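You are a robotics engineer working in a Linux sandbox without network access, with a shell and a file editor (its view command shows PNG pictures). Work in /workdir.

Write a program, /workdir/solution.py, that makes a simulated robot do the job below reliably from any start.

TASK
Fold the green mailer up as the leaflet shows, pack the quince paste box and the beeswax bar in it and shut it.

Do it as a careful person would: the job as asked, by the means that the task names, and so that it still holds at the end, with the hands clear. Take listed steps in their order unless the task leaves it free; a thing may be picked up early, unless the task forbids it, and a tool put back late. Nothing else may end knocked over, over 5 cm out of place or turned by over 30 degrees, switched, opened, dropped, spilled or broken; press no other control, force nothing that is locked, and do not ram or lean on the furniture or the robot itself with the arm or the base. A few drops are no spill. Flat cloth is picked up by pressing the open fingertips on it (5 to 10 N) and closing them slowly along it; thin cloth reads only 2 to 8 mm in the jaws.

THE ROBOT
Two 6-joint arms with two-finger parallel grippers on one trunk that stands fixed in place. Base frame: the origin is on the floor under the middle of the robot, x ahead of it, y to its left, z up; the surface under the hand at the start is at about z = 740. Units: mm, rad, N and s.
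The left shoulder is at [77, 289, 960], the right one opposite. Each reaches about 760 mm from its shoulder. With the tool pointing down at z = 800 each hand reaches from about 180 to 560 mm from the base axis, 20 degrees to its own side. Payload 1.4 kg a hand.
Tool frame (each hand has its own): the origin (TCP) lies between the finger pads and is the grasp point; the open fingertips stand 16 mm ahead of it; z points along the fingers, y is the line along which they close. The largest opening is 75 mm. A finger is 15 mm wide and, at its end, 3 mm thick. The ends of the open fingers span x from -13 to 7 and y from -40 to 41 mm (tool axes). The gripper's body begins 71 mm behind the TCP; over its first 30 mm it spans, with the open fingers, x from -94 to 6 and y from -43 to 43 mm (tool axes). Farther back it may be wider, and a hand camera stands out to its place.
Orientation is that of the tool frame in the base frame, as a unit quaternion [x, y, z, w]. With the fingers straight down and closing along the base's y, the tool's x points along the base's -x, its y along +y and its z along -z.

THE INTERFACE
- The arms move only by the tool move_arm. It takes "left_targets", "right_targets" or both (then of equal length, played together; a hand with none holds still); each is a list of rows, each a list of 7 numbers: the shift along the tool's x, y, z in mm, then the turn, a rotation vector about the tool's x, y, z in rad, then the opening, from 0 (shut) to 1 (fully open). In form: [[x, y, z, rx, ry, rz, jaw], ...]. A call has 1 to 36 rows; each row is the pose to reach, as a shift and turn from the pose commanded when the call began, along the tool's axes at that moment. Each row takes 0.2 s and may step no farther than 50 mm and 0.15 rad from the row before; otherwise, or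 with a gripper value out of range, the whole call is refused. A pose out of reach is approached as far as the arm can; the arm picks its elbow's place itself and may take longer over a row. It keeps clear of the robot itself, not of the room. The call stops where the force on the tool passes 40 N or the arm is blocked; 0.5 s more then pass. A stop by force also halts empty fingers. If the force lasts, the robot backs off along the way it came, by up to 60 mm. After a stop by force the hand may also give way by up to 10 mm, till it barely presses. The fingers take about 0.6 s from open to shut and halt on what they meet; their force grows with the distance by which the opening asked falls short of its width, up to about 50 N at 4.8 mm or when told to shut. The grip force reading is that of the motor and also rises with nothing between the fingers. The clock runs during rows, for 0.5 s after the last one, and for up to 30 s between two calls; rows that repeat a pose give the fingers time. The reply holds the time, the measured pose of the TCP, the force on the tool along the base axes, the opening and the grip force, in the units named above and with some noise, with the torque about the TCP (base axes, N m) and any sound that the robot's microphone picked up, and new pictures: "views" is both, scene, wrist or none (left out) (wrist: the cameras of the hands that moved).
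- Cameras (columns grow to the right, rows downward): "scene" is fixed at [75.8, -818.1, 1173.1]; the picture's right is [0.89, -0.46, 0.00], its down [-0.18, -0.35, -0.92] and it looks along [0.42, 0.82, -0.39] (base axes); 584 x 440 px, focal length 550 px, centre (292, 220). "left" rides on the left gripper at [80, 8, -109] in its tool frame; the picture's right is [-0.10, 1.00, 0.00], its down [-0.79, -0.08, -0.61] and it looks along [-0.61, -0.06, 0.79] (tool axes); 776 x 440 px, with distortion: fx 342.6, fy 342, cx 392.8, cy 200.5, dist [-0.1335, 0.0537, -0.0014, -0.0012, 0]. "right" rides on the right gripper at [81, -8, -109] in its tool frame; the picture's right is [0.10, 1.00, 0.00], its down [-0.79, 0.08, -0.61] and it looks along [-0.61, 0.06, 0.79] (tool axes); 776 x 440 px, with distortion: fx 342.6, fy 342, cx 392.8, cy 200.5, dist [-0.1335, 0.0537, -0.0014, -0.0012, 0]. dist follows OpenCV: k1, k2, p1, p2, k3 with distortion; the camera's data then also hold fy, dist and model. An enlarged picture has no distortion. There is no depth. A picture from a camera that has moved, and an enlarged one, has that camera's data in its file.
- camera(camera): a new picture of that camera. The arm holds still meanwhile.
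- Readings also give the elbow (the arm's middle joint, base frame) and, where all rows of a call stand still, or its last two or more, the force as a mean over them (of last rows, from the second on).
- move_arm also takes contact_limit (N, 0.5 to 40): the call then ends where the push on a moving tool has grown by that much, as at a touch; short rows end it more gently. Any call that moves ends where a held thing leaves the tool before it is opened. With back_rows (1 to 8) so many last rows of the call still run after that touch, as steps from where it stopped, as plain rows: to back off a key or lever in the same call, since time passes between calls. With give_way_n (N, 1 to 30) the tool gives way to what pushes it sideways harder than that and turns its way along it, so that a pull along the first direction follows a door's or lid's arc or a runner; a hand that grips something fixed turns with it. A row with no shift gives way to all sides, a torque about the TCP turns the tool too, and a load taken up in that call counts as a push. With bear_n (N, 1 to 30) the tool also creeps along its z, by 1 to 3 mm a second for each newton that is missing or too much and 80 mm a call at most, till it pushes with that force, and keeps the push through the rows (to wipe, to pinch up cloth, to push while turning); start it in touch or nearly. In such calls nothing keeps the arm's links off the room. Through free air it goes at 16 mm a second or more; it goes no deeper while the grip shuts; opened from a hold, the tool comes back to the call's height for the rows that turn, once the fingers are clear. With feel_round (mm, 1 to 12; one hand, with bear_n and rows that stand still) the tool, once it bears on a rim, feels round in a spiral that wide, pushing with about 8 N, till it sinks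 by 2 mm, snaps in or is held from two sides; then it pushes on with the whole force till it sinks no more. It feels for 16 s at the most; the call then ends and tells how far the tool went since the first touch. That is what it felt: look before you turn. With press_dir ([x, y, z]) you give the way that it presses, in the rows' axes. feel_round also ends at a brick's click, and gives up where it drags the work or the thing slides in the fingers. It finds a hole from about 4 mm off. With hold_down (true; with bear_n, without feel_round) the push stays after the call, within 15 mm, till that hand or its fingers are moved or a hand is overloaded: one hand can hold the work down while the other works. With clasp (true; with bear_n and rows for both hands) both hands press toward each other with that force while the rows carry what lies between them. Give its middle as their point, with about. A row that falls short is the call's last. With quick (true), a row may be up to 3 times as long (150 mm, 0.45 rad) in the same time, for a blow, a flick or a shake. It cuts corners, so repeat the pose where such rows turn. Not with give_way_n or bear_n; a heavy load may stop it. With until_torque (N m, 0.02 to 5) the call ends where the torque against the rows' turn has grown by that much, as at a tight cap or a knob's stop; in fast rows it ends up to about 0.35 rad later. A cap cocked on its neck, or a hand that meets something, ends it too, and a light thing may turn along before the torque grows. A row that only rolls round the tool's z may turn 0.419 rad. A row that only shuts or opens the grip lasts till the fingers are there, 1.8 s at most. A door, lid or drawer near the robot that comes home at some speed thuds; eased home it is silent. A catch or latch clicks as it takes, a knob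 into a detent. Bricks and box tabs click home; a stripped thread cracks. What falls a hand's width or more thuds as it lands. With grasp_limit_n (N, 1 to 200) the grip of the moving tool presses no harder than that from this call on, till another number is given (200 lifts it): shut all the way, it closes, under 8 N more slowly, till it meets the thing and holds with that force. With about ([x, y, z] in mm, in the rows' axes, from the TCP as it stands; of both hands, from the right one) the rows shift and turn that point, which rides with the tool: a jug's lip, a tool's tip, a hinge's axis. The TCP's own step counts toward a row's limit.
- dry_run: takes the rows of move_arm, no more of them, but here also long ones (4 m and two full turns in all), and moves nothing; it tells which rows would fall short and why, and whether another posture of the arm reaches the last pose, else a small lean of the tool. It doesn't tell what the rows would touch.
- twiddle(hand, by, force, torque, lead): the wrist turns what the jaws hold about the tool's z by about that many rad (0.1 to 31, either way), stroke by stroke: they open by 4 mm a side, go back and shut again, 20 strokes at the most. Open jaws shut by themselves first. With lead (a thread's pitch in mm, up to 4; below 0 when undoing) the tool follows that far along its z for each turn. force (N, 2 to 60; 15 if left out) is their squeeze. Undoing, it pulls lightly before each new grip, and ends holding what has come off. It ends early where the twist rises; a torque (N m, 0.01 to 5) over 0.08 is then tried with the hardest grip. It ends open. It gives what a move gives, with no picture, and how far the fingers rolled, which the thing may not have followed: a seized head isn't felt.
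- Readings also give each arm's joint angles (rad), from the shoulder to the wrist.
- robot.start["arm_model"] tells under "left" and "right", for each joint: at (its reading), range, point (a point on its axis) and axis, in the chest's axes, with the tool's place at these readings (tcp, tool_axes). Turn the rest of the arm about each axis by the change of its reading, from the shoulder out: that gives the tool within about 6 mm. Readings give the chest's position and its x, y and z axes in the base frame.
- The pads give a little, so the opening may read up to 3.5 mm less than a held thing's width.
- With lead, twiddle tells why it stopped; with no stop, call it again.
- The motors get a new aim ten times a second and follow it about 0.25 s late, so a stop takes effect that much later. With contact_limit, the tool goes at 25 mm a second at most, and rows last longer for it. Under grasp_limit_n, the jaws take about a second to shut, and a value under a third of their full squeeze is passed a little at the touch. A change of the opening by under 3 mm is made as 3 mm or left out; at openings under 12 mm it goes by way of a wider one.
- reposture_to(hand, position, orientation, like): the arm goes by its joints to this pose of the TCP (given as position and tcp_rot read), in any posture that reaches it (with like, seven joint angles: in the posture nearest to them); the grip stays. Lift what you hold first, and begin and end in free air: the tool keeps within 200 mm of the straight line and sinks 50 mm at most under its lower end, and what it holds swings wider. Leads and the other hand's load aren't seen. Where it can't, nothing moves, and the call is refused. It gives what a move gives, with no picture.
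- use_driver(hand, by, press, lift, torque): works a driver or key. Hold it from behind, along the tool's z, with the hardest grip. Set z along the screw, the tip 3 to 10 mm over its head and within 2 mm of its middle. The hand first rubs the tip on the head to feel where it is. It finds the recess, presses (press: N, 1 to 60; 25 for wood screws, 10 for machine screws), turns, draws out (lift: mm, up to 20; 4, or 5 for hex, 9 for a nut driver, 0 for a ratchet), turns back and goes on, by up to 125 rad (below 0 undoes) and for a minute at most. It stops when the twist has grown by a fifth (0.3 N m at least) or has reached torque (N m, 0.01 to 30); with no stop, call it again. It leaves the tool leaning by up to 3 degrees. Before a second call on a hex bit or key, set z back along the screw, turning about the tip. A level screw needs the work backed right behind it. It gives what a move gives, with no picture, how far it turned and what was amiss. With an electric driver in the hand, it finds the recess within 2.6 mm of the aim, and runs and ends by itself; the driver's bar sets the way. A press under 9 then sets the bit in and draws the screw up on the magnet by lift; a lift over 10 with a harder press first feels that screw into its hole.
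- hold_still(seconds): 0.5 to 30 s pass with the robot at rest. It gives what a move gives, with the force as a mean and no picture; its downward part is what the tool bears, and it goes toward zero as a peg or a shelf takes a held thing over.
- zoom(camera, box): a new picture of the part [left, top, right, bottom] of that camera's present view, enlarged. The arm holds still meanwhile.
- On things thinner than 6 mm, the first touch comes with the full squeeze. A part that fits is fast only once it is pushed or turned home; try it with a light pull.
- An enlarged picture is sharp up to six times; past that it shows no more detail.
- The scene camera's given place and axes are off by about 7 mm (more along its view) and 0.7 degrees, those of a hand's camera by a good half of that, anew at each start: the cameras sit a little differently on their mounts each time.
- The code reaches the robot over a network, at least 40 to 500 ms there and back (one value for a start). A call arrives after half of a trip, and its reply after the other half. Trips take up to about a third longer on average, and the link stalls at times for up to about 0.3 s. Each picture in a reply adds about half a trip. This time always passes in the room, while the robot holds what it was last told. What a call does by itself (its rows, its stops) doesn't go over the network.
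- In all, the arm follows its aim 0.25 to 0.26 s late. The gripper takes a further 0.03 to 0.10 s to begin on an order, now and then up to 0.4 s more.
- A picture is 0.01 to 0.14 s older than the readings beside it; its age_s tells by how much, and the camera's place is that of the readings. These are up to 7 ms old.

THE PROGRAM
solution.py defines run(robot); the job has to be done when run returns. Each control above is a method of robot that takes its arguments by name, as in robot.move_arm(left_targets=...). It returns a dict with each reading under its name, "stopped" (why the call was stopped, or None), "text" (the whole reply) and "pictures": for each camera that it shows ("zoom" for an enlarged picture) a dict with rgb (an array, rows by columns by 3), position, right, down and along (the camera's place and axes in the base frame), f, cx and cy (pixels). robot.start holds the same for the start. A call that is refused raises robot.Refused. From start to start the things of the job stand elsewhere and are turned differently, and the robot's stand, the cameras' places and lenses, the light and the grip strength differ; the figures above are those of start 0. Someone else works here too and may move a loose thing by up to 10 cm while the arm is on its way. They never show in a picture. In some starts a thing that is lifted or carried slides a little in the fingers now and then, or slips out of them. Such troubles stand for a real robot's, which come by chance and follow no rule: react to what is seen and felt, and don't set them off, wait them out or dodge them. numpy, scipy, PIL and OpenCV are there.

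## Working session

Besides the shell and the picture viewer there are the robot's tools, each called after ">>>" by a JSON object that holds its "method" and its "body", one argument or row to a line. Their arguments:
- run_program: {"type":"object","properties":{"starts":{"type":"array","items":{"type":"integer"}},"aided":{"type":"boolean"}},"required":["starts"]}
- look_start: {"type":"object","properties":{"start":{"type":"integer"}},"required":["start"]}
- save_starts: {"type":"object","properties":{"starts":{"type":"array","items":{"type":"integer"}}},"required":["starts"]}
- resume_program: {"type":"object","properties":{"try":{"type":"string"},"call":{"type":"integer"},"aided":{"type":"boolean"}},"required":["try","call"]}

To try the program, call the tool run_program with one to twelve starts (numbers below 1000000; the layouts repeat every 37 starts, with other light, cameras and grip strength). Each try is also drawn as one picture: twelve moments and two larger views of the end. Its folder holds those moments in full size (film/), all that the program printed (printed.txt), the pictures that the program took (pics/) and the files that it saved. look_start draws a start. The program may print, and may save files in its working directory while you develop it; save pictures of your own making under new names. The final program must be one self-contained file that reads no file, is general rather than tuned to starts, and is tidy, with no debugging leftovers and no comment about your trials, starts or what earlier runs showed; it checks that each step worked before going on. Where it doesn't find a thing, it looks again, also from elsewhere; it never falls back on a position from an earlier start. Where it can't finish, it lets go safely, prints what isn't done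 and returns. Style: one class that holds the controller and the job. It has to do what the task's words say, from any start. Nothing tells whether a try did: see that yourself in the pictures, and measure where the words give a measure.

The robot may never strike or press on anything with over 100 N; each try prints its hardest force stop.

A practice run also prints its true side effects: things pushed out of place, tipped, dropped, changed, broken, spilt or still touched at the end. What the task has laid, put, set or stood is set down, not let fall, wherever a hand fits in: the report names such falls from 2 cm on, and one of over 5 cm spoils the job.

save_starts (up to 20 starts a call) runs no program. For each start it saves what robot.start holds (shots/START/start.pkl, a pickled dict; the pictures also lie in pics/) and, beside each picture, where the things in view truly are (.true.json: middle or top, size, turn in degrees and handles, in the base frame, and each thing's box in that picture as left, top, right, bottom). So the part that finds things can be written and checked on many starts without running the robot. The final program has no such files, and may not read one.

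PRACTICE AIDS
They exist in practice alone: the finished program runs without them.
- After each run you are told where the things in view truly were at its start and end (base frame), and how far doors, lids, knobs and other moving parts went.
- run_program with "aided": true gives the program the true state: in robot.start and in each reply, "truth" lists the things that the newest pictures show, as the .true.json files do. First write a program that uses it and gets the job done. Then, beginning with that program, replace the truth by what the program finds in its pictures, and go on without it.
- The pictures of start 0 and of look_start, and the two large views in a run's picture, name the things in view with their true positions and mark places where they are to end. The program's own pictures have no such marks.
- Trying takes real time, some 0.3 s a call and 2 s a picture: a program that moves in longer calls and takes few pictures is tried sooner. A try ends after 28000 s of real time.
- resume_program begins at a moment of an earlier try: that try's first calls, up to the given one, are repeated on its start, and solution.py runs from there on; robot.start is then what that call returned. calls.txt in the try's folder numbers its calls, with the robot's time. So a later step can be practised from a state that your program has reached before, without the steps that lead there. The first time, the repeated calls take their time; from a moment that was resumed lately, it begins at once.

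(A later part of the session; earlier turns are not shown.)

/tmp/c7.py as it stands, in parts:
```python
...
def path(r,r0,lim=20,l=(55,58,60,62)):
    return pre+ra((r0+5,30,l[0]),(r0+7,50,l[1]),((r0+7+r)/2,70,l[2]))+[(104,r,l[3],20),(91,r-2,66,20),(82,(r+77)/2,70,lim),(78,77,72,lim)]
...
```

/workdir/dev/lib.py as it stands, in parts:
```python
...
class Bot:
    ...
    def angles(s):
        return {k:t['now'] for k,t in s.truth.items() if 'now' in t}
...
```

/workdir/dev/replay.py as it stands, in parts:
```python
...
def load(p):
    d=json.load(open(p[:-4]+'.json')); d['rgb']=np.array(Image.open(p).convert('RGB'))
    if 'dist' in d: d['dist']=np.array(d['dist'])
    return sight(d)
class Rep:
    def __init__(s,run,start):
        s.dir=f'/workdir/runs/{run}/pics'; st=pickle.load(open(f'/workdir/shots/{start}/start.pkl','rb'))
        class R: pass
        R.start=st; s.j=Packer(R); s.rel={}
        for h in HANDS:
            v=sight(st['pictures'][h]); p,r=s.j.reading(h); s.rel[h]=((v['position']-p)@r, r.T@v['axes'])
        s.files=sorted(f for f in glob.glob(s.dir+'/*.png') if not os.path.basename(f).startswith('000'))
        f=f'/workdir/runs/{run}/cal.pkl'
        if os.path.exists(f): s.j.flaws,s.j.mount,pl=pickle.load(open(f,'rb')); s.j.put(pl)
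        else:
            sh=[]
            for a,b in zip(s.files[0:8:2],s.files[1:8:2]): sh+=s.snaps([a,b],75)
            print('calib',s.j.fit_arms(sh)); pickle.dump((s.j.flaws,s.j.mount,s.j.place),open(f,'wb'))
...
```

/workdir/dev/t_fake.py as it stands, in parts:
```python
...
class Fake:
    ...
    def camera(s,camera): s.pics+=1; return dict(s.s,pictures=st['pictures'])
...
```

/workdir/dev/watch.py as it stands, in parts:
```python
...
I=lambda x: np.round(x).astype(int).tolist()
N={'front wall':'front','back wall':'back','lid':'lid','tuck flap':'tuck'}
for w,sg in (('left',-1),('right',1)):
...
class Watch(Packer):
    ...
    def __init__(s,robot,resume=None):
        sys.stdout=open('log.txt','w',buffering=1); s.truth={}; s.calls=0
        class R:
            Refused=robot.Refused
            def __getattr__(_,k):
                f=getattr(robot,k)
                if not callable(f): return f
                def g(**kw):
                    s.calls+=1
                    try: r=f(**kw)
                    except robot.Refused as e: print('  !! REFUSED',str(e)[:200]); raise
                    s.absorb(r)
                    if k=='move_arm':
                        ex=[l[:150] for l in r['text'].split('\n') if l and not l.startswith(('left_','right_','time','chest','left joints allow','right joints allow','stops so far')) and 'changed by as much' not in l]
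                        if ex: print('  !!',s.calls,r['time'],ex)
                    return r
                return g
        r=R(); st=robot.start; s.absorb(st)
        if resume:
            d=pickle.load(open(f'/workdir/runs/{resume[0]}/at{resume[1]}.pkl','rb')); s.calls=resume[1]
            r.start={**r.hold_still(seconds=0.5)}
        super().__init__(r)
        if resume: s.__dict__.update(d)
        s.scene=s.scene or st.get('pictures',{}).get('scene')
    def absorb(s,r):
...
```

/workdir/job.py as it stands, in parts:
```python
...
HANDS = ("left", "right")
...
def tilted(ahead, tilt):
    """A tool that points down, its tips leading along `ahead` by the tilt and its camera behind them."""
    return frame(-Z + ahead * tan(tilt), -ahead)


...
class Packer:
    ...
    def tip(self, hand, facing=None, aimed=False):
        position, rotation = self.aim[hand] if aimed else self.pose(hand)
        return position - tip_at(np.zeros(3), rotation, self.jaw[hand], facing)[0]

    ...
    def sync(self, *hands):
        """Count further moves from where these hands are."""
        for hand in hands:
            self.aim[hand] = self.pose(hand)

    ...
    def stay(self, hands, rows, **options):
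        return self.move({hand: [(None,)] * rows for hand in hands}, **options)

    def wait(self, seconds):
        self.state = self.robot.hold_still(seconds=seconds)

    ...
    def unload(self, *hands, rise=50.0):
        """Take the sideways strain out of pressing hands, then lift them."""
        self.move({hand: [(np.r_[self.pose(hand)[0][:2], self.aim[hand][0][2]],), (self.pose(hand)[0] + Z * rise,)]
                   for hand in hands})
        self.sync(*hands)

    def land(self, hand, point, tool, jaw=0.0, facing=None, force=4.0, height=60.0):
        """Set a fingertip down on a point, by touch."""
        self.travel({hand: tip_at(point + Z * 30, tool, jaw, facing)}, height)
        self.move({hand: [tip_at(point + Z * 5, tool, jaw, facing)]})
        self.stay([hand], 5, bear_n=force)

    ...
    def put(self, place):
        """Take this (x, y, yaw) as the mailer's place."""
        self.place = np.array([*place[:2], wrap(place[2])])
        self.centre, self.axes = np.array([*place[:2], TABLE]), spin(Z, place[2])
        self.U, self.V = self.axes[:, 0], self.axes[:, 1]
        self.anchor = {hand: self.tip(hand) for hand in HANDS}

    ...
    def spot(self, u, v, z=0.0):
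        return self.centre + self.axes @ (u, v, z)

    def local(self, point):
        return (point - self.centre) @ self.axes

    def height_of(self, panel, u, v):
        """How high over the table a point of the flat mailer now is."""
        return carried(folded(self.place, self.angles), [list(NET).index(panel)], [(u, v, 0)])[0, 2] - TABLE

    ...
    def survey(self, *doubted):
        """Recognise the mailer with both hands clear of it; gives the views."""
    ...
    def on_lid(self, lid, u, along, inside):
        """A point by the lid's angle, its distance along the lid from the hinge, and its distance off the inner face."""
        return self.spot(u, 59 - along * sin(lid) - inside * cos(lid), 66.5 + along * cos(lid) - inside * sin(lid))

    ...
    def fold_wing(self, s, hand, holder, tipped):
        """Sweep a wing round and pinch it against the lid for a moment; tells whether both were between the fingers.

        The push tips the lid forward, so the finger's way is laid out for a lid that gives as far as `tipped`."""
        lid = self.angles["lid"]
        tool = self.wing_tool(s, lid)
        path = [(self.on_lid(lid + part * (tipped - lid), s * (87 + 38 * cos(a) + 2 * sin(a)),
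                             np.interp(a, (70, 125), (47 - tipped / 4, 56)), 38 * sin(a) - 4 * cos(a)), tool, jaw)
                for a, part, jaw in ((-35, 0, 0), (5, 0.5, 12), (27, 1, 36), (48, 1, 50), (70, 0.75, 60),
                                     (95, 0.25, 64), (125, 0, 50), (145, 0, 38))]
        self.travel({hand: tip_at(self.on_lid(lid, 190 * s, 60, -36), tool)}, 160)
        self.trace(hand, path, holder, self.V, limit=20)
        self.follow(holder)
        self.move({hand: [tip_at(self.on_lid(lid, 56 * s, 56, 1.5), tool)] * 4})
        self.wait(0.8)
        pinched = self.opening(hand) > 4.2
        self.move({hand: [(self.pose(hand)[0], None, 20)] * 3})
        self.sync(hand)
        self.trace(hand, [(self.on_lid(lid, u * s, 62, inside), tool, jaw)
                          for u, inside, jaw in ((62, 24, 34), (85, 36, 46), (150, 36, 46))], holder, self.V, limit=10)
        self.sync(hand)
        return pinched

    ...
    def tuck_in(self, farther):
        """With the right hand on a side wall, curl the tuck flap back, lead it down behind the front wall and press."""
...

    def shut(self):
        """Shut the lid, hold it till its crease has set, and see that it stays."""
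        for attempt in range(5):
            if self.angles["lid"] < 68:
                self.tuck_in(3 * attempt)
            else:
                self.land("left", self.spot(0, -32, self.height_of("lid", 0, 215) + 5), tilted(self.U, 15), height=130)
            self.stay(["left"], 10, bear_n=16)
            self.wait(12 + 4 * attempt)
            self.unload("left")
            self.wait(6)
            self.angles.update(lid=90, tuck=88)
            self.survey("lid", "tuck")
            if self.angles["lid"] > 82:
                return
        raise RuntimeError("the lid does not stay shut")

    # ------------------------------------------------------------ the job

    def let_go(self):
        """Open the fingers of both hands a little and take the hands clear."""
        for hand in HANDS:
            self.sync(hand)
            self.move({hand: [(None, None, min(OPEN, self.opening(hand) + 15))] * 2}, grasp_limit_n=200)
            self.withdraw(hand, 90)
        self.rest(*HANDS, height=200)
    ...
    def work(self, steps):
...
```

```bash
cd /workdir && cat > dev/lid_watch.py <<'EOF'
from watch import *
class L(Watch):
    ZOOM_TRACE=set()
    def tell(s,tag):
        for k in ('lid','tuck flap','back wall','front wall'): s.truth.pop(k,None)
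        s.robot.camera(camera='scene')
        if 'lid' not in s.truth: s.robot.camera(camera='left')
        g=lambda k: s.truth.get(k,{}).get('now')
        print('  LID',tag,'t',s.state['time'],'lid',g('lid'),'tuck',g('tuck flap'),'back',g('back wall'),'front',g('front wall'),'wings',g('left lid wing'),g('right lid wing'),'tip',s.local(s.tip('left')),'F',s.state['left_contact_force'])
    def watch(s,*waits):
        s.tell('off')
        for w in waits: s.wait(w); s.tell(f'+{w}')
def begin(robot,start,at,cls=L):
    j=cls(robot,(f'096_start{start}',at)); j.scene=pickle.load(open(f'/workdir/shots/{start}/start.pkl','rb'))['pictures']['scene']
    j.sync(*HANDS); j.put(j.place); return j
EOF
cat > solution.py <<'EOF'
import sys
sys.path.insert(0,'/workdir/dev')
from lid_watch import *
def run(robot):
    j=begin(robot,99,648)
    def test():
        j.tell('start')
        j.tuck_in(0); j.tell('tucked')
        j.stay(['left'],10,bear_n=16); j.tell('pressed'); j.wait(12); j.tell('held')
        j.unload('left'); j.watch(3,3,10,30,30)
        j.angles.update(lid=88,tuck=88); j.survey()
        for holds in ((2,),(30,),(30,30,30),(30,)*8):
            j.land('left',j.spot(0,-32,j.height_of('lid',0,215)+12),tilted(j.U,15),height=130); j.tell('landed')
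            j.stay(['left'],10,bear_n=16); j.tell('pressed')
            for h in holds: j.wait(h)
            j.tell(f'held {sum(holds)}')
            j.unload('left'); j.watch(6,30,30)
    j.work([('lid',test)])
EOF
python -c "import solution"
```

```text
(no output)
```

>>> {"method": "resume_program", "body": {
  "try": "096_start99",
  "call": 648,
  "aided": true
}}

```text
start 99: the program ran to its end; ended at 1926 s after 123 calls; force stops 1, the hardest at 40 N; side effects: none; picture: runs/098_start99/film.png
truly, at the start (base frame, mm): green mailer middle [374.0, -72.0, 741.0], turned -52.0 degrees; quince paste box middle [362.0, 211.0, 749.0], turned 146.0 degrees; green mailer inside top [377.0, -70.0, 743.0], turned -52.0 degrees; beeswax bar middle [275.0, -393.0, 749.0], turned 151.0 degrees; green mailer left back ear middle [370.0, 79.0, 741.0], turned to 0.0 degrees (shut 90.0, open 0.0); green mailer right front ear middle [379.0, -223.0, 741.0], turned to -0.0 degrees (shut 90.0, open 0.0); green mailer left wall top middle [271.0, 59.0, 741.0], turned to 0.0 degrees (shut 90.0, open 0.0); green mailer left outer wall middle [293.0, 31.0, 741.0], turned to -0.0 degrees (shut 90.0, open 0.0); green mailer left inner wall middle [249.0, 86.0, 741.0], turned to 0.0 degrees (shut 90.0, open 0.0); green mailer front wall middle [303.0, -129.0, 741.0], turned to 0.0 degrees (shut 90.0, open 0.0); green mailer right outer wall middle [456.0, -175.0, 741.0], turned to -0.0 degrees (shut 90.0, open 0.0); green mailer left lid wing middle [448.0, 128.0, 741.0], turned to 0.0 degrees (shut 90.0, open 0.0); green mailer left front ear middle [228.0, -33.0, 741.0], turned to -0.0 degrees (shut 90.0, open 0.0); green mailer right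 wall top middle [478.0, -203.0, 741.0], turned to 0.0 degrees (shut 90.0, open 0.0); green mailer back wall middle [446.0, -15.0, 741.0], turned to -0.0 degrees (shut 90.0, open 0.0); green mailer right inner wall middle [500.0, -231.0, 741.0], turned to 0.0 degrees (shut 90.0, open 0.0)
truly, at the end (base frame, mm): green mailer middle [419.0, 1.0, 741.0], turned -89.0 degrees; green mailer right wall top middle [420.0, -94.0, 806.0], turned to 93.1 degrees (shut 90.0, open 0.0); green mailer left wall top middle [417.0, 96.0, 807.0], turned to 90.4 degrees (shut 90.0, open 0.0); green mailer right outer wall middle [420.0, -97.0, 774.0], turned to 89.6 degrees (shut 90.0, open 0.0); green mailer right inner wall middle [420.0, -90.0, 774.0], turned to 86.2 degrees (shut 90.0, open 0.0); green mailer left outer wall middle [417.0, 100.0, 774.0], turned to 89.6 degrees (shut 90.0, open 0.0); green mailer right lid wing middle [421.0, -83.0, 780.0], turned to 96.1 degrees (shut 90.0, open 0.0); green mailer left inner wall middle [417.0, 92.0, 774.0], turned to 89.0 degrees (shut 90.0, open 0.0); green mailer left lid wing middle [418.0, 86.0, 780.0], turned to 94.2 degrees (shut 90.0, open 0.0); green mailer lid middle [419.0, 1.0, 804.0], turned to 91.5 degrees (shut 90.0, open 0.0); green mailer front wall middle [359.0, 0.0, 774.0], turned to 89.6 degrees (shut 90.0, open 0.0); green mailer tuck flap middle [362.0, 0.0, 773.0], turned to 88.1 degrees (shut 90.0, open 0.0); green mailer back wall middle [477.0, 2.0, 774.0], turned to 90.8 degrees (shut 90.0, open 0.0); leaflet middle [740.0, -232.0, 873.0], turned -100.0 degrees
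truly, parts that move: green mailer left back ear turns from 90 (shut) to 0 (open) degrees: 0 at the start, -38.9 to 155.1 on the way, 89.5 at the end; green mailer right front ear turns from 90 (shut) to 0 (open) degrees: -0 at the start, -40.5 to 155.8 on the way, 89.5 at the end; green mailer left wall top turns from 90 (shut) to 0 (open) degrees: 0 at the start, -0.5 to 99.4 on the way, 90.4 at the end; green mailer left outer wall turns from 90 (shut) to 0 (open) degrees: -0 at the start, -0 to 90.4 on the way, 89.6 at the end; green mailer left inner wall turns from 90 (shut) to 0 (open) degrees: 0 at the start, -0.5 to 112.4 on the way, 89 at the end; green mailer front wall turns from 90 (shut) to 0 (open) degrees: 0 at the start, 0 to 151.3 on the way, 89.6 at the end; green mailer right outer wall turns from 90 (shut) to 0 (open) degrees: -0 at the start, -0 to 90.5 on the way, 89.6 at the end; green mailer left lid wing turns from 90 (shut) to 0 (open) degrees: 0 at the start, -1.6 to 172 on the way, 94.2 at the end
```

```bash
cd /workdir && cut -c1-200 runs/098_start99/log.txt; cp job.py solution.py
```

```text
  LID start t 1074.8 lid None tuck 56.9 back None front 90.4 wings 95.7 96.5 tip [-239.4  -82.7  149.8] F [-1.8, -0.6, -0.6]
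==== tuck_in 0 call 651 t 1074.8 10:52:44
  tuck_in r [90, -4, 71] lag [3, -1, -2] F [1, -2, 6] open 0.0
  lean r [86, -4, 69] lag [7, -1, -6] F [6, -3, 17] open 0.0
  look01 l [0.85] [427, -1, -91] err [6, -5, -1] lid=-4(-4) tuck=58(57) | Rr=94 Lr=91 Rw=96 Rfe=90 Lfe=90 Lw=96 Ro=90 Ri=86 Lo=90 Li=88 Rbe=90 Lbe=90 tuck=57 front=90 back=89 lid=-4
    at [9, 47, 216] err [-1, 1, 0] lag [1, -1, 0] F [3, 6, 3] holder [86, -5, 68] [6, -1, 18]
    at [9, 11, 200] err [-1, 2, 0] lag [1, -3, 0] F [2, 5, 3] holder [86, -5, 68] [6, -2, 21]
    at [10, -31, 175] err [0, 0, 0] lag [2, -3, 0] F [3, 5, 1] holder [86, -5, 68] [6, -1, 19]
    at [9, -54, 142] err [0, -1, -1] lag [2, -2, 1] F [3, 5, 1] holder [86, -5, 68] [7, -1, 19]
    at [9, -57, 126] err [0, -5, 3] lag [3, 2, -2] F [0, 0, 4] holder [86, -5, 68] [5, -1, 20]
    at [8, -52, 115] err [-1, -6, 0] lag [4, 8, -1] F [-1, 0, 3] holder [86, -5, 68] [5, -1, 19]
    at [8, -45, 111] err [-2, -4, -2] lag [6, 13, 0] F [0, 1, 3] holder [86, -5, 68] [4, 1, 19]
    at [9, -41, 112] err [0, 0, 0] lag [7, 14, 0] F [-3, -6, 2] holder [86, -5, 68] [6, -1, 19]
    at [10, -44, 93] err [1, 4, -2] lag [6, 9, 2] F [-4, -7, 1] holder [86, -5, 68] [8, -2, 20]
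    at [12, -41, 84] err [3, 9, 2] lag [3, 1, 0] F [0, -1, 3] holder [86, -5, 68] [6, -1, 19]
    at [14, -41, 78] err [5, 11, 6] lag [-2, -10, -5] F [1, 1, 6] holder [86, -5, 68] [5, 0, 20]
    at [13, 8, 95] err [4, 16, 8] lag [-5, -20, -12] F [-1, -1, 2] holder [86, -5, 68] [6, -1, 20]
    at [14, -2, 98] err [5, 27, 9] lag [-6, -34, -13] F [2, 7, 5] holder [86, -5, 68] [4, 0, 19]
  tuck_in r [86, -4, 70] lag [8, -1, -2] F [0, 1, 7] open 0.0
  tuck_in l [11, -51, 71] lag [-4, -11, -2] F [1, 1, 4] open 53.6
  #676 tuck_in off [10, -4, -2] tilt 0 tuck=92 back=91 lid=88
  LID tucked t 1117.3 lid 87.9 tuck 91.7 back 91.2 front 89.2 wings 94.5 96.5 tip [ 11.2 -50.9  71. ] F [0.8, -0.9, 3.7]
  test l [11, -51, 65] lag [-4, -11, -4] F [-2, -3, 16] open 53.6
  LID pressed t 1121.0 lid 91.5 tuck 88.1 back 90.8 front 89.3 wings 94.5 96.5 tip [ 11.1 -50.9  65.2] F [-3.3, 2.2, 16.4]
  LID held t 1134.2 lid 91.5 tuck 88.1 back 90.8 front 89.4 wings 94.5 96.5 tip [ 11.3 -50.7  65.1] F [-1.2, 2.6, 17.0]
  LID off t 1136.0 lid 91.5 tuck 88.1 back 90.8 front 89.4 wings 94.5 96.5 tip [  8.9 -48.8 106.8] F [-0.3, 1.7, -2.1]
  LID +3 t 1140.2 lid 91.5 tuck 88.1 back 90.8 front 89.4 wings 94.5 96.5 tip [  9.1 -48.4 107.8] F [0.7, -0.4, -0.9]
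  LID +3 t 1144.5 lid 91.5 tuck 88.1 back 90.8 front 89.4 wings 94.5 96.5 tip [  9.2 -48.3 108.1] F [-0.6, -0.1, -0.9]
  LID +10 t 1155.7 lid 91.5 tuck 88.1 back 90.8 front 89.4 wings 94.5 96.5 tip [  9.6 -48.3 108.4] F [1.1, -0.6, -0.6]
  LID +30 t 1186.9 lid 91.5 tuck 88.1 back 90.8 front 89.4 wings 94.5 96.5 tip [  9.6 -48.2 108.9] F [1.1, 0.4, -0.9]
  LID +30 t 1218.2 lid 91.5 tuck 88.1 back 90.8 front 89.4 wings 94.5 96.5 tip [  9.4 -48.2 109.2] F [0.6, -0.7, -0.9]
  look02 l+r [0.89] [421, -2, -90] err [4, -5, -1] lid=88(92) | lid=92 tuck=88
  LID landed t 1232.3 lid 91.5 tuck 88.1 back 90.8 front 89.4 wings 94.5 96.5 tip [  0.2 -32.5  79.7] F [0.1, -0.2, 1.0]
  test l [-1, -33, 65] lag [1, 1, -4] F [-4, -4, 16] open 0.0
  LID pressed t 1235.7 lid 91.5 tuck 88.1 back 90.8 front 89.4 wings 94.5 96.5 tip [ -0.6 -33.   64.5] F [-3.6, 3.9, 15.9]
  LID held 2 t 1238.9 lid 91.5 tuck 88.1 back 90.8 front 89.4 wings 94.5 96.5 tip [ -0.6 -33.   64.5] F [-3.7, 1.8, 16.5]
  LID off t 1240.7 lid 91.5 tuck 88.1 back 90.8 front 89.4 wings 94.5 96.5 tip [  0.6 -32.9 107.3] F [0.0, -0.3, -2.5]
  LID +6 t 1248.0 lid 91.5 tuck 88.1 back 90.8 front 89.4 wings 94.5 96.5 tip [  1.1 -32.3 108. ] F [0.9, 0.0, -1.1]
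  LID +30 t 1279.2 lid 91.5 tuck 88.1 back 90.8 front 89.4 wings 94.5 96.5 tip [  1.7 -32.  109. ] F [0.9, -0.2, -0.1]
  LID +30 t 1310.5 lid 91.5 tuck 88.1 back 90.8 front 89.4 wings 94.5 96.5 tip [  1.6 -32.  109.3] F [0.1, -0.3, 0.3]
  LID landed t 1315.7 lid 91.5 tuck 88.1 back 90.8 front 89.4 wings 94.5 96.5 tip [ -1.5 -30.7  83.1] F [-0.3, -0.8, 1.9]
  test l [-3, -31, 65] lag [3, -1, -4] F [1, 1, 17] open 0.0
  LID pressed t 1319.0 lid 91.5 tuck 88.1 back 90.8 front 89.4 wings 94.5 96.5 tip [ -2.5 -30.6  64.5] F [0.7, -1.2, 17.0]
  LID held 30 t 1350.2 lid 91.5 tuck 88.1 back 90.8 front 89.5 wings 94.5 96.4 tip [ -2.3 -30.5  64.5] F [-0.9, 0.9, 16.6]
  LID off t 1352.1 lid 91.5 tuck 88.1 back 90.8 front 89.5 wings 94.5 96.4 tip [ -4.6 -30.8 106.6] F [0.5, -1.0, -1.7]
  LID +6 t 1359.3 lid 91.5 tuck 88.1 back 90.8 front 89.5 wings 94.5 96.4 tip [ -4.6 -29.6 107.6] F [-0.1, -0.5, -0.5]
  LID +30 t 1390.5 lid 91.5 tuck 88.1 back 90.8 front 89.5 wings 94.5 96.4 tip [ -4.5 -29.6 108.5] F [1.4, -0.1, -0.3]
  LID +30 t 1421.8 lid 91.5 tuck 88.1 back 90.8 front 89.5 wings 94.5 96.4 tip [ -4.6 -29.5 108.8] F [0.5, -0.6, -1.1]
  LID landed t 1426.9 lid 91.5 tuck 88.1 back 90.8 front 89.5 wings 94.5 96.4 tip [ -1.3 -31.7  82.2] F [-0.2, -0.3, 1.6]
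  test l [-2, -32, 64] lag [2, 0, -4] F [0, 0, 17] open 0.0
  LID pressed t 1430.2 lid 91.5 tuck 88.1 back 90.8 front 89.5 wings 94.5 96.4 tip [ -1.8 -31.7  64.4] F [0.0, -0.4, 17.4]
  LID held 90 t 1523.1 lid 91.5 tuck 88.1 back 90.8 front 89.6 wings 94.4 96.4 tip [ -1.3 -31.2  64.4] F [-0.8, -0.3, 15.8]
  LID off t 1525.0 lid 91.5 tuck 88.1 back 90.8 front 89.6 wings 94.4 96.3 tip [ -2.3 -31.6 109.2] F [0.1, 0.6, -1.9]
  LID +6 t 1532.3 lid 91.5 tuck 88.1 back 90.8 front 89.6 wings 94.4 96.3 tip [ -1.7 -31.4 109.9] F [0.9, -1.1, -1.0]
  LID +30 t 1563.5 lid 91.5 tuck 88.1 back 90.8 front 89.6 wings 94.4 96.3 tip [ -1.6 -31.2 110.9] F [0.9, 0.2, -0.5]
  LID +30 t 1594.8 lid 91.5 tuck 88.1 back 90.8 front 89.6 wings 94.4 96.3 tip [ -1.6 -31.2 111.2] F [0.8, -0.6, -0.2]
  LID landed t 1599.9 lid 91.5 tuck 88.1 back 90.8 front 89.6 wings 94.4 96.3 tip [  0.5 -31.8  81.1] F [-0.1, -0.1, 1.8]
  test l [0, -32, 64] lag [0, 0, -4] F [-1, 0, 17] open 0.0
  LID pressed t 1603.1 lid 91.5 tuck 88.1 back 90.8 front 89.6 wings 94.4 96.3 tip [  0.2 -31.8  64.2] F [0.1, 0.9, 17.3]
  LID held 240 t 1849.8 lid 91.5 tuck 88.1 back 90.8 front 89.6 wings 94.2 96.1 tip [  1.4 -30.5  64.4] F [-1.2, 0.7, 15.7]
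  LID off t 1851.7 lid 91.5 tuck 88.1 back 90.8 front 89.6 wings 94.2 96.1 tip [  1.1 -31.2 107.3] F [0.1, -0.5, -1.8]
  LID +6 t 1858.8 lid 91.5 tuck 88.1 back 90.8 front 89.6 wings 94.2 96.1 tip [  1.4 -30.9 107.8] F [0.5, -0.5, -1.2]
  LID +30 t 1890.2 lid 91.5 tuck 88.1 back 90.8 front 89.6 wings 94.2 96.1 tip [  1.5 -30.1 109. ] F [0.9, -0.3, -0.8]
  LID +30 t 1921.6 lid 91.5 tuck 88.1 back 90.8 front 89.6 wings 94.2 96.1 tip [  1.6 -30.1 109.3] F [-0.1, -0.4, -0.5]
The mailer is folded, packed and shut.
```

```bash
cd /workdir && python - <<'EOF'
s=open('job.py').read()
old=s[s.index('    def shut(self):'):s.index('    # ------------------------------------------------------------ the job')]
new='''    def shut(self):
        """Tuck the lid in, press it home after a fresh look, hold it till its crease has set, and see that it stays."""
        for attempt in range(6):
            tucked = self.angles["lid"] > 68
            if tucked:
                self.land("left", self.spot(0, -32, self.height_of("lid", 0, 215) + 5), tilted(self.U, 15), height=130)
            else:
                self.tuck_in(3 * attempt)
            self.stay(["left"], 10, bear_n=16)
            self.wait(12 + 2 * attempt)
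            home = tucked and self.local(self.tip("left"))[2] < 72
            self.unload("left")
            self.wait(6)
            self.angles.update(lid=90, tuck=88)
            self.survey("lid", "tuck")
            if home and self.angles["lid"] > 82:
                return
        raise RuntimeError("the lid does not stay shut")

'''
open('job.py','w').write(s.replace(old,new))
EOF
cat > solution.py <<'EOF'
import sys
sys.path.insert(0,'/workdir/dev')
from lid_watch import *
class P(L):
    n=0
    def stay(s,hands,rows,**k):
        if hands==['left'] and rows==10 and s.n<2:
            s.n+=1; s.tell('press left out'); return True
        return super().stay(hands,rows,**k)
    def unload(s,*a,**k):
        s.tell('before unload'); super().unload(*a,**k); s.tell('unloaded')
def run(robot):
    j=begin(robot,99,648,P)
    j.work([('lid',j.shut)]); j.tell('end')
EOF
python -c "import solution"
```

```text
(no output)
```

>>> {"method": "resume_program", "body": {
  "try": "096_start99",
  "call": 648,
  "aided": true
}}

```text
start 99: the program ran to its end; ended at 1286 s after 111 calls; force stops 1, the hardest at 49 N; side effects: none; picture: runs/099_start99/film.png
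truly, at the start (base frame, mm): green mailer middle [374.0, -72.0, 741.0], turned -52.0 degrees; quince paste box middle [362.0, 211.0, 749.0], turned 146.0 degrees; green mailer inside top [377.0, -70.0, 743.0], turned -52.0 degrees; beeswax bar middle [275.0, -393.0, 749.0], turned 151.0 degrees; green mailer left back ear middle [370.0, 79.0, 741.0], turned to 0.0 degrees (shut 90.0, open 0.0); green mailer right front ear middle [379.0, -223.0, 741.0], turned to -0.0 degrees (shut 90.0, open 0.0); green mailer left wall top middle [271.0, 59.0, 741.0], turned to 0.0 degrees (shut 90.0, open 0.0); green mailer left outer wall middle [293.0, 31.0, 741.0], turned to -0.0 degrees (shut 90.0, open 0.0); green mailer left inner wall middle [249.0, 86.0, 741.0], turned to 0.0 degrees (shut 90.0, open 0.0); green mailer front wall middle [303.0, -129.0, 741.0], turned to 0.0 degrees (shut 90.0, open 0.0); green mailer right outer wall middle [456.0, -175.0, 741.0], turned to -0.0 degrees (shut 90.0, open 0.0); green mailer left lid wing middle [448.0, 128.0, 741.0], turned to 0.0 degrees (shut 90.0, open 0.0); green mailer left front ear middle [228.0, -33.0, 741.0], turned to -0.0 degrees (shut 90.0, open 0.0); green mailer right wall top middle [478.0, -203.0, 741.0], turned to 0.0 degrees (shut 90.0, open 0.0); green mailer back wall middle [446.0, -15.0, 741.0], turned to -0.0 degrees (shut 90.0, open 0.0); green mailer right inner wall middle [500.0, -231.0, 741.0], turned to 0.0 degrees (shut 90.0, open 0.0)
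truly, at the end (base frame, mm): green mailer middle [423.0, 184.0, 741.0], turned -13.0 degrees; quince paste box middle [393.0, 206.0, 752.0], turned -103.0 degrees; green mailer inside top [423.0, 188.0, 743.0], turned -13.0 degrees; beeswax bar middle [463.0, 193.0, 752.0], turned -103.0 degrees; green mailer left lid wing middle [346.0, 231.0, 861.0], turned to 95.4 degrees (shut 90.0, open 0.0); green mailer lid middle [434.0, 235.0, 864.0], turned to 6.9 degrees (shut 90.0, open 0.0); green mailer left wall top middle [330.0, 205.0, 807.0], turned to 90.2 degrees (shut 90.0, open 0.0); green mailer left back ear middle [337.0, 237.0, 773.0], turned to 89.5 degrees (shut 90.0, open 0.0); green mailer tuck flap middle [427.0, 202.0, 930.0], turned to 63.9 degrees (shut 90.0, open 0.0); green mailer left outer wall middle [327.0, 206.0, 774.0], turned to 89.6 degrees (shut 90.0, open 0.0); green mailer back wall middle [436.0, 241.0, 774.0], turned to 89.8 degrees (shut 90.0, open 0.0); green mailer right lid wing middle [511.0, 192.0, 861.0], turned to 95.5 degrees (shut 90.0, open 0.0); green mailer front wall middle [409.0, 126.0, 774.0], turned to 90.0 degrees (shut 90.0, open 0.0); green mailer right back ear middle [523.0, 194.0, 773.0], turned to 89.5 degrees (shut 90.0, open 0.0); green mailer right wall top middle [515.0, 162.0, 806.0], turned to 93.4 degrees (shut 90.0, open 0.0); green mailer right inner wall middle [512.0, 163.0, 774.0], turned to 86.0 degrees (shut 90.0, open 0.0)
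truly, parts that move: green mailer left back ear turns from 90 (shut) to 0 (open) degrees: 0 at the start, 0 to 89.5 on the way, 89.5 at the end; green mailer right front ear turns from 90 (shut) to 0 (open) degrees: -0 at the start, -0 to 90.1 on the way, 89.5 at the end; green mailer left wall top turns from 90 (shut) to 0 (open) degrees: 0 at the start, 0 to 90.9 on the way, 90.2 at the end; green mailer left outer wall turns from 90 (shut) to 0 (open) degrees: -0 at the start, -0 to 89.6 on the way, 89.6 at the end; green mailer left inner wall turns from 90 (shut) to 0 (open) degrees: 0 at the start, 0 to 89.2 on the way, 89.2 at the end; green mailer front wall turns from 90 (shut) to 0 (open) degrees: 0 at the start, 0 to 90.4 on the way, 90 at the end; green mailer right outer wall turns from 90 (shut) to 0 (open) degrees: -0 at the start, -0 to 90.4 on the way, 89.6 at the end; green mailer left lid wing turns from 90 (shut) to 0 (open) degrees: 0 at the start, 0 to 98.6 on the way, 95.4 at the end
```

```bash
cd /workdir && cp job.py solution.py && cut -c1-200 $(ls -d runs/*_start99 | tail -1)/log.txt | grep -v "^    at"
```

```text
==== shut  call 649 t 1074.8 11:08:32
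==== tuck_in 0 call 649 t 1074.8 11:08:32
  stay r [90, -4, 71] lag [3, -1, -2] F [1, -3, 6] open 0.0
  stay r [89, -4, 70] lag [4, -1, -3] F [1, -2, 7] open 0.0
  stay r [87, -3, 69] lag [6, -2, -5] F [4, -2, 12] open 0.0
  stay r [86, -4, 69] lag [7, -1, -6] F [6, -2, 17] open 0.0
  lean r [86, -4, 69] lag [7, -1, -6] F [6, -2, 17] open 0.0
  look01 l [0.86] [427, -1, -91] err [6, -5, -1] lid=-4(-4) tuck=58(57) | Rr=94 Lr=91 Rw=96 Lw=96 Ro=90 Ri=86 Lo=90 Li=88 Rbe=90 Lbe=90 tuck=57 front=90 back=89 lid=-4
  !! 670 1108.4 ['stopped in row 1 (left hand): the held thing left the tool; the commanded pose is now the measured one']
  stay r [86, -4, 69] lag [0, 0, -2] F [6, 1, 13] open 0.0
  stay r [86, -4, 68] lag [0, 0, -4] F [6, -2, 19] open 0.0
  stay r [86, -4, 68] lag [0, 0, -4] F [7, -2, 20] open 0.0
  lean r [86, -4, 68] lag [0, 0, -4] F [7, -2, 20] open 0.0
  stay r [86, -4, 69] lag [-1, 0, 0] F [3, 1, 7] open 0.0
  LID press left out t 1116.7 lid 67.5 tuck 114.4 back 89.5 front 90.4 wings 95.6 96.5 tip [ 11.6 -20.7  88.3] F [-2.2, 1.0, 2.4]
  #677 tuck_in off [5, -5, -1] tilt 0 tuck=114 lid=68 Rfe=90
  LID press left out t 1116.7 lid 67.5 tuck 114.4 back 89.5 front 90.4 wings 95.6 96.5 tip [ 11.6 -20.7  88.3] F [-2.2, 1.0, 2.4]
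  LID before unload t 1130.8 lid 67.1 tuck 114.4 back 89.8 front 90.4 wings 95.6 96.5 tip [ 11.6 -20.9  88.4] F [0.2, 1.9, 2.3]
  LID unloaded t 1132.7 lid 60.9 tuck 104.1 back 90.0 front 89.7 wings 95.6 96.5 tip [ 12.2 -21.9 135.2] F [-0.4, -0.1, -0.7]
  look02 l+r [0.89] [431, -1, -91] err [5, -5, -1] lid=62(61) tuck=105(104) | tuck=104 lid=61
==== tuck_in 3 call 687 t 1145.3 11:10:04
  stay r [92, -6, 71] lag [1, 1, -1] F [1, -3, 7] open 0.0
  stay r [90, -7, 70] lag [3, 2, -3] F [2, -3, 8] open 0.0
  stay r [89, -7, 69] lag [4, 2, -5] F [5, -2, 13] open 0.0
  stay r [88, -7, 69] lag [5, 2, -6] F [7, -1, 17] open 0.0
  lean r [88, -7, 69] lag [5, 2, -6] F [7, -1, 17] open 0.0
  look03 l [0.83] [433, 0, -91] err [7, -6, -1] lid=37(37) tuck=120(69) | tuck=69 lid=37
  !! 695 1161.7 ['stopped in row 10 (left hand): the force on the tool passed its limit at 49 N (the readings are from after the stop); the commanded pose is now the me']
  stay r [90, -3, 70] lag [1, 0, -2] F [3, 0, 9] open 0.0
  stay r [90, -3, 70] lag [1, 1, -4] F [5, -1, 15] open 0.0
  stay r [89, -4, 70] lag [2, 1, -5] F [7, -1, 17] open 0.0
  lean r [89, -4, 70] lag [2, 1, -5] F [7, -1, 17] open 0.0
  !! travel reopen 5 {'left': (9, 2)}
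  look04 l [0.85] [447, -24, -91] err [7, -5, -1] lid=23(25) tuck=59(69) | lid=25
  !! 718 1202.1 ['stopped in row 2 (left hand): the held thing left the tool; the commanded pose is now the measured one']
  stay r [63, -17, 71] lag [0, -1, -2] F [4, 2, 13] open 0.0
  stay r [64, -17, 71] lag [0, -1, -4] F [3, -1, 18] open 0.0
  stay r [63, -17, 71] lag [0, -1, -4] F [3, -1, 19] open 0.0
  lean r [63, -17, 71] lag [0, -1, -4] F [3, -1, 19] open 0.0
  stay r [63, -20, 71] lag [0, 2, 0] F [2, 0, 8] open 0.0
  stay l [18, -15, 105] lag [-8, -48, -2] F [0, 4, 11] open 55.5
  #728 tuck_in off [36, -1, 0] tilt 0 tuck=90 lid=10 back=91
  stay l [18, -16, 104] lag [-8, -48, -4] F [0, 5, 16] open 55.8
  LID before unload t 1235.8 lid 10.5 tuck 89.9 back 91.2 front 90.0 wings 95.5 95.6 tip [ 18.2 -16.2 103.7] F [3.9, 1.3, 16.8]
  LID unloaded t 1238.3 lid -10.2 tuck 92.9 back 89.4 front 90.0 wings 95.5 95.6 tip [ 14.7 -20.4 131.3] F [1.7, -1.0, -3.4]
  look05 l+r [0.08, 0.14, 0.09] [447, -24, -91] err [33, -194, -83] lid=90(-8) tuck=88(74) | lid=-8 tuck=74 back=89  ** BAD
  look06 l+r [0.05, 0.25, 0.78] [447, -24, -91] err [33, -194, -83] lid=90(6) tuck=88(65) | lid=6 tuck=65  ** BAD
  look07 l+r [0.02, 0.14, 0.27] [447, -24, -91] err [22, -220, -78] lid=90(6) tuck=88(115) | tuck=115  ** BAD
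  !! 748 1272.2 ['left hand out of reach, approached as far as the arm can: row 4 (row 4: joint 4 at its end (1 is at the shoulder); short by 8.0 mm and 0.0 rad)']
  !! 749 1273.2 ['left hand out of reach, approached as far as the arm can: row 1 (row 1: joint 4 at its end (1 is at the shoulder); short by 12.0 mm and 0.017 rad)']
  !! 751 1276.0 ['right hand out of reach, approached as far as the arm can: row 4 (row 4: joint 4 at its end (1 is at the shoulder); short by 11.0 mm and 0.0 rad)']
  !! 752 1277.0 ['right hand out of reach, approached as far as the arm can: row 1 (row 1: joint 4 at its end (1 is at the shoulder); short by 13.0 mm and 0.0 rad)']
  !! 753 1278.0 ['right hand out of reach, approached as far as the arm can: row 1 (row 1: joint 4 at its end (1 is at the shoulder); short by 15.0 mm and 0.07 rad)']
  !! 754 1279.0 ['right hand out of reach, approached as far as the arm can: row 1 (row 1: joint 4 at its end (1 is at the shoulder); short by 10.0 mm and 0.105 rad)']
  !! 755 1280.0 ['right hand out of reach, approached as far as the arm can: row 1 (row 1: joint 4 at its end (1 is at the shoulder); short by 10.0 mm and 0.105 rad)']
  !! 756 1281.0 ['right hand out of reach, approached as far as the arm can: row 1 (row 1: joint 4 at its end (1 is at the shoulder); short by 11.0 mm and 0.105 rad)']
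  !! 757 1282.0 ['right hand out of reach, approached as far as the arm can: row 1 (row 1: joint 4 at its end (1 is at the shoulder); short by 10.0 mm and 0.105 rad)']
Stopped, as the mailer cannot be made out. Not done: lid.
  LID end t 1285.4 lid 6.9 tuck 63.9 back 89.8 front 90.0 wings 95.4 95.5 tip [-357.8 -109.   145.1] F [-0.7, 0.4, 0.7]
```

```bash
cd /workdir && sed -n '/    def move(/,/    def shift/p' job.py && python - <<'EOF'
s=open('job.py').read()
old='''            tucked = self.angles["lid"] > 68
            if tucked:
                self.land("left", self.spot(0, -32, self.height_of("lid", 0, 215) + 5), tilted(self.U, 15), height=130)
'''
new='''            lid = self.angles["lid"]
            tucked = lid > 68 or (lid > 55 and lid + self.angles["tuck"] > 155)
            if tucked:
                self.land("left", self.on_lid(lid, 0, 86, -6), tilted(self.U, 15), height=150)
'''
assert old in s
open('job.py','w').write(s.replace(old,new))
EOF
sed -n '/def on_lid/,/def wing_tool/p' job.py
cat > solution.py <<'EOF'
import sys
sys.path.insert(0,'/workdir/dev')
from lid_watch import *
class P(L):
    n=0
    def stay(s,hands,rows,**k):
        if hands==['left'] and rows==10 and s.n<2:
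            s.n+=1; s.tell('press left out'); return True
        return super().stay(hands,rows,**k)
    def unload(s,*a,**k):
        s.tell('before unload'); super().unload(*a,**k); s.tell('unloaded')
def run(robot):
    j=begin(robot,99,648,P)
    j.work([('lid',j.shut)]); j.tell('end')
EOF
python -c "import solution"
```

```text
    def move(self, ways, step=40.0, press=-Z, **options):
        """Lead one or both hands through poses, pressing along `press` with bear_n; tells whether they got to the end."""
        hitches = 0
        while ways:
            poses, done = self.cut_up(ways, step), 36
            drifts = {hand: self.drift(hand) for hand in self.pressing if hand not in ways}
            if not self.play({hand: way[:36] for hand, way in poses.items()}, press, dict(options)):
                done, hitches = self.recover(poses, drifts), hitches + 1
                if done is None or hitches > 3:
                    return False
            ways = {hand: way[done:] for hand, way in poses.items() if way[done:]}
        return True

    def shift(self, hand, by, **options):
    def on_lid(self, lid, u, along, inside):
        """A point by the lid's angle, its distance along the lid from the hinge, and its distance off the inner face."""
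        return self.spot(u, 59 - along * sin(lid) - inside * cos(lid), 66.5 + along * cos(lid) - inside * sin(lid))

    def on_tuck(self, lid, tuck, u, reach):
        """A point on the tuck flap's outside."""
        return self.on_lid(lid, u, 114.5 + reach * cos(tuck) + 2.2 * sin(tuck), reach * sin(tuck) - 2.2 * cos(tuck))

    def wing_tool(self, s, lid):
```

>>> {"method": "resume_program", "body": {
  "try": "096_start99",
  "call": 648,
  "aided": true
}}

```text
start 99: the program ran to its end; ended at 1191 s after 54 calls; force stops 0; side effects: none; picture: runs/100_start99/film.png
truly, at the start (base frame, mm): green mailer middle [374.0, -72.0, 741.0], turned -52.0 degrees; quince paste box middle [362.0, 211.0, 749.0], turned 146.0 degrees; green mailer inside top [377.0, -70.0, 743.0], turned -52.0 degrees; beeswax bar middle [275.0, -393.0, 749.0], turned 151.0 degrees; green mailer left back ear middle [370.0, 79.0, 741.0], turned to 0.0 degrees (shut 90.0, open 0.0); green mailer right front ear middle [379.0, -223.0, 741.0], turned to -0.0 degrees (shut 90.0, open 0.0); green mailer left wall top middle [271.0, 59.0, 741.0], turned to 0.0 degrees (shut 90.0, open 0.0); green mailer left outer wall middle [293.0, 31.0, 741.0], turned to -0.0 degrees (shut 90.0, open 0.0); green mailer left inner wall middle [249.0, 86.0, 741.0], turned to 0.0 degrees (shut 90.0, open 0.0); green mailer front wall middle [303.0, -129.0, 741.0], turned to 0.0 degrees (shut 90.0, open 0.0); green mailer right outer wall middle [456.0, -175.0, 741.0], turned to -0.0 degrees (shut 90.0, open 0.0); green mailer left lid wing middle [448.0, 128.0, 741.0], turned to 0.0 degrees (shut 90.0, open 0.0); green mailer left front ear middle [228.0, -33.0, 741.0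], turned to -0.0 degrees (shut 90.0, open 0.0); green mailer right wall top middle [478.0, -203.0, 741.0], turned to 0.0 degrees (shut 90.0, open 0.0); green mailer back wall middle [446.0, -15.0, 741.0], turned to -0.0 degrees (shut 90.0, open 0.0); green mailer right inner wall middle [500.0, -231.0, 741.0], turned to 0.0 degrees (shut 90.0, open 0.0)
truly, at the end (base frame, mm): green mailer middle [419.0, 3.0, 741.0], turned -90.0 degrees; green mailer right wall top middle [418.0, -92.0, 806.0], turned to 93.1 degrees (shut 90.0, open 0.0); green mailer left wall top middle [420.0, 98.0, 806.0], turned to 90.8 degrees (shut 90.0, open 0.0); green mailer right outer wall middle [418.0, -95.0, 774.0], turned to 89.6 degrees (shut 90.0, open 0.0); green mailer right inner wall middle [418.0, -88.0, 774.0], turned to 86.2 degrees (shut 90.0, open 0.0); green mailer left outer wall middle [420.0, 102.0, 774.0], turned to 89.6 degrees (shut 90.0, open 0.0); green mailer right lid wing middle [419.0, -81.0, 780.0], turned to 96.5 degrees (shut 90.0, open 0.0); green mailer left inner wall middle [419.0, 94.0, 774.0], turned to 88.5 degrees (shut 90.0, open 0.0); green mailer left lid wing middle [420.0, 88.0, 780.0], turned to 95.6 degrees (shut 90.0, open 0.0); green mailer lid middle [419.0, 3.0, 804.0], turned to 91.4 degrees (shut 90.0, open 0.0); green mailer front wall middle [360.0, 3.0, 774.0], turned to 89.4 degrees (shut 90.0, open 0.0); green mailer tuck flap middle [363.0, 3.0, 773.0], turned to 88.2 degrees (shut 90.0, open 0.0); green mailer back wall middle [477.0, 3.0, 774.0], turned to 90.9 degrees (shut 90.0, open 0.0); leaflet middle [740.0, -232.0, 873.0], turned -100.0 degrees
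truly, parts that move: green mailer left back ear turns from 90 (shut) to 0 (open) degrees: 0 at the start, 0 to 89.5 on the way, 89.5 at the end; green mailer right front ear turns from 90 (shut) to 0 (open) degrees: -0 at the start, -0 to -0 on the way, -0 at the end; green mailer left wall top turns from 90 (shut) to 0 (open) degrees: 0 at the start, 0 to 90.9 on the way, 90.8 at the end; green mailer left outer wall turns from 90 (shut) to 0 (open) degrees: -0 at the start, -0 to 89.6 on the way, 89.6 at the end; green mailer left inner wall turns from 90 (shut) to 0 (open) degrees: 0 at the start, 0 to 88.5 on the way, 88.5 at the end; green mailer front wall turns from 90 (shut) to 0 (open) degrees: 0 at the start, 0 to 90.4 on the way, 89.4 at the end; green mailer right outer wall turns from 90 (shut) to 0 (open) degrees: -0 at the start, -0 to 90.4 on the way, 89.6 at the end; green mailer left lid wing turns from 90 (shut) to 0 (open) degrees: 0 at the start, 0 to 95.7 on the way, 95.6 at the end
```

```bash
cd /workdir && cp job.py solution.py && cut -c1-200 $(ls -d runs/*_start99 | tail -1)/log.txt | grep -v "stay r"
```

```text
==== shut  call 649 t 1074.8 11:15:06
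==== tuck_in 0 call 649 t 1074.8 11:15:06
  lean r [86, -3, 69] lag [7, -2, -6] F [5, -2, 17] open 0.0
  look01 l [0.87] [427, -1, -91] err [6, -5, -1] lid=-4(-4) tuck=58(57) | Rr=94 Lr=91 Rw=96 Lw=96 Ro=90 Ri=86 Lo=90 Li=88 Rbe=90 Lbe=90 tuck=57 front=90 back=89 lid=-4
    at [9, 47, 219] err [0, 0, 3] lag [0, 0, -3] F [2, 2, 2] holder [86, -4, 68] [5, -1, 19]
    at [9, 11, 199] err [-1, 3, -1] lag [1, -3, -2] F [2, 5, 2] holder [86, -4, 68] [5, 0, 20]
    at [9, -31, 173] err [0, 0, -1] lag [1, -3, -1] F [2, 6, 2] holder [86, -4, 68] [5, -1, 19]
    at [9, -54, 142] err [0, -1, 0] lag [1, -2, -1] F [3, 6, 2] holder [86, -4, 68] [6, 0, 19]
    at [9, -56, 126] err [-1, -4, 2] lag [2, 2, -4] F [0, -2, 4] holder [86, -4, 68] [6, -1, 19]
    at [8, -52, 113] err [-1, -6, -2] lag [3, 8, -2] F [-1, 1, 3] holder [86, -4, 68] [5, 0, 20]
    at [8, -45, 111] err [-2, -4, -1] lag [5, 13, -1] F [0, 1, 1] holder [86, -4, 68] [5, -1, 18]
    at [9, -41, 112] err [-1, 0, 0] lag [7, 15, -1] F [-4, -6, 3] holder [86, -4, 68] [5, -1, 18]
    at [9, -46, 93] err [0, 1, -2] lag [5, 11, 1] F [1, 2, 2] holder [86, -4, 68] [8, -1, 22]
    at [9, -46, 84] err [0, 4, 2] lag [6, 8, 0] F [-1, -1, 6] holder [86, -4, 68] [7, -1, 20]
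    at [10, -48, 75] err [1, 4, 3] lag [5, 5, -3] F [-2, -4, 8] holder [86, -4, 68] [6, -1, 20]
  !! 669 1107.2 ['stopped in row 1 (left hand): the held thing left the tool; the commanded pose is now the measured one']
  lean r [85, -3, 68] lag [0, 0, -4] F [7, -1, 20] open 0.0
    at [10, 4, 90] err [1, 13, 3] lag [0, 0, 0] F [0, -1, 2] holder [85, -3, 68] [7, -1, 20]
    at [12, -12, 93] err [3, 16, 4] lag [-3, -16, -5] F [-2, 0, 2] holder [85, -4, 68] [6, -2, 20]
  LID press left out t 1117.0 lid 71.7 tuck 102.8 back 91.2 front 89.6 wings 95.6 96.5 tip [ 12.4 -43.9  91.5] F [-1.6, 1.3, 1.5]
  #677 tuck_in off [8, -4, -1] tilt 0 tuck=103 lid=72 back=91
  LID press left out t 1117.0 lid 71.7 tuck 102.8 back 91.2 front 89.6 wings 95.6 96.5 tip [ 12.4 -43.9  91.5] F [-1.6, 1.3, 1.5]
  LID before unload t 1131.1 lid 72.0 tuck 102.7 back 91.2 front 89.6 wings 95.6 96.5 tip [ 12.5 -44.2  91.2] F [1.6, 1.9, 1.9]
  LID unloaded t 1133.0 lid 72.1 tuck 102.6 back 91.2 front 89.6 wings 95.6 96.5 tip [ 11.3 -43.5 138. ] F [-0.4, -0.5, -0.7]
  look02 l+r [0.89] [424, -2, -91] err [5, -5, -1] lid=75(72) tuck=92(103) | 
  stay l [0, -24, 92] lag [0, 1, -1] F [-1, 0, 3] open 0.0
  stay l [-1, -25, 65] lag [1, 2, -4] F [0, 1, 16] open 0.0
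  LID before unload t 1171.7 lid 91.5 tuck 88.1 back 90.9 front 89.4 wings 95.6 96.5 tip [ -1.2 -24.4  64.6] F [-0.6, 1.0, 14.5]
  LID unloaded t 1173.5 lid 91.4 tuck 88.2 back 90.9 front 89.4 wings 95.6 96.5 tip [  0.1 -23.9 107.9] F [-0.1, -0.5, -1.8]
  look03 l+r [0.86] [425, -2, -91] err [6, -5, -1] lid=88(91) tuck=85(88) | lid=91 tuck=88
The mailer is folded, packed and shut.
  LID end t 1190.5 lid 91.4 tuck 88.2 back 90.9 front 89.4 wings 95.6 96.5 tip [-329.   -89.9  144.2] F [2.8, 0.1, 0.8]
```

```bash
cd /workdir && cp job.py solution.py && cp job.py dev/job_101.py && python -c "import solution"
```

```text
(no output)
```

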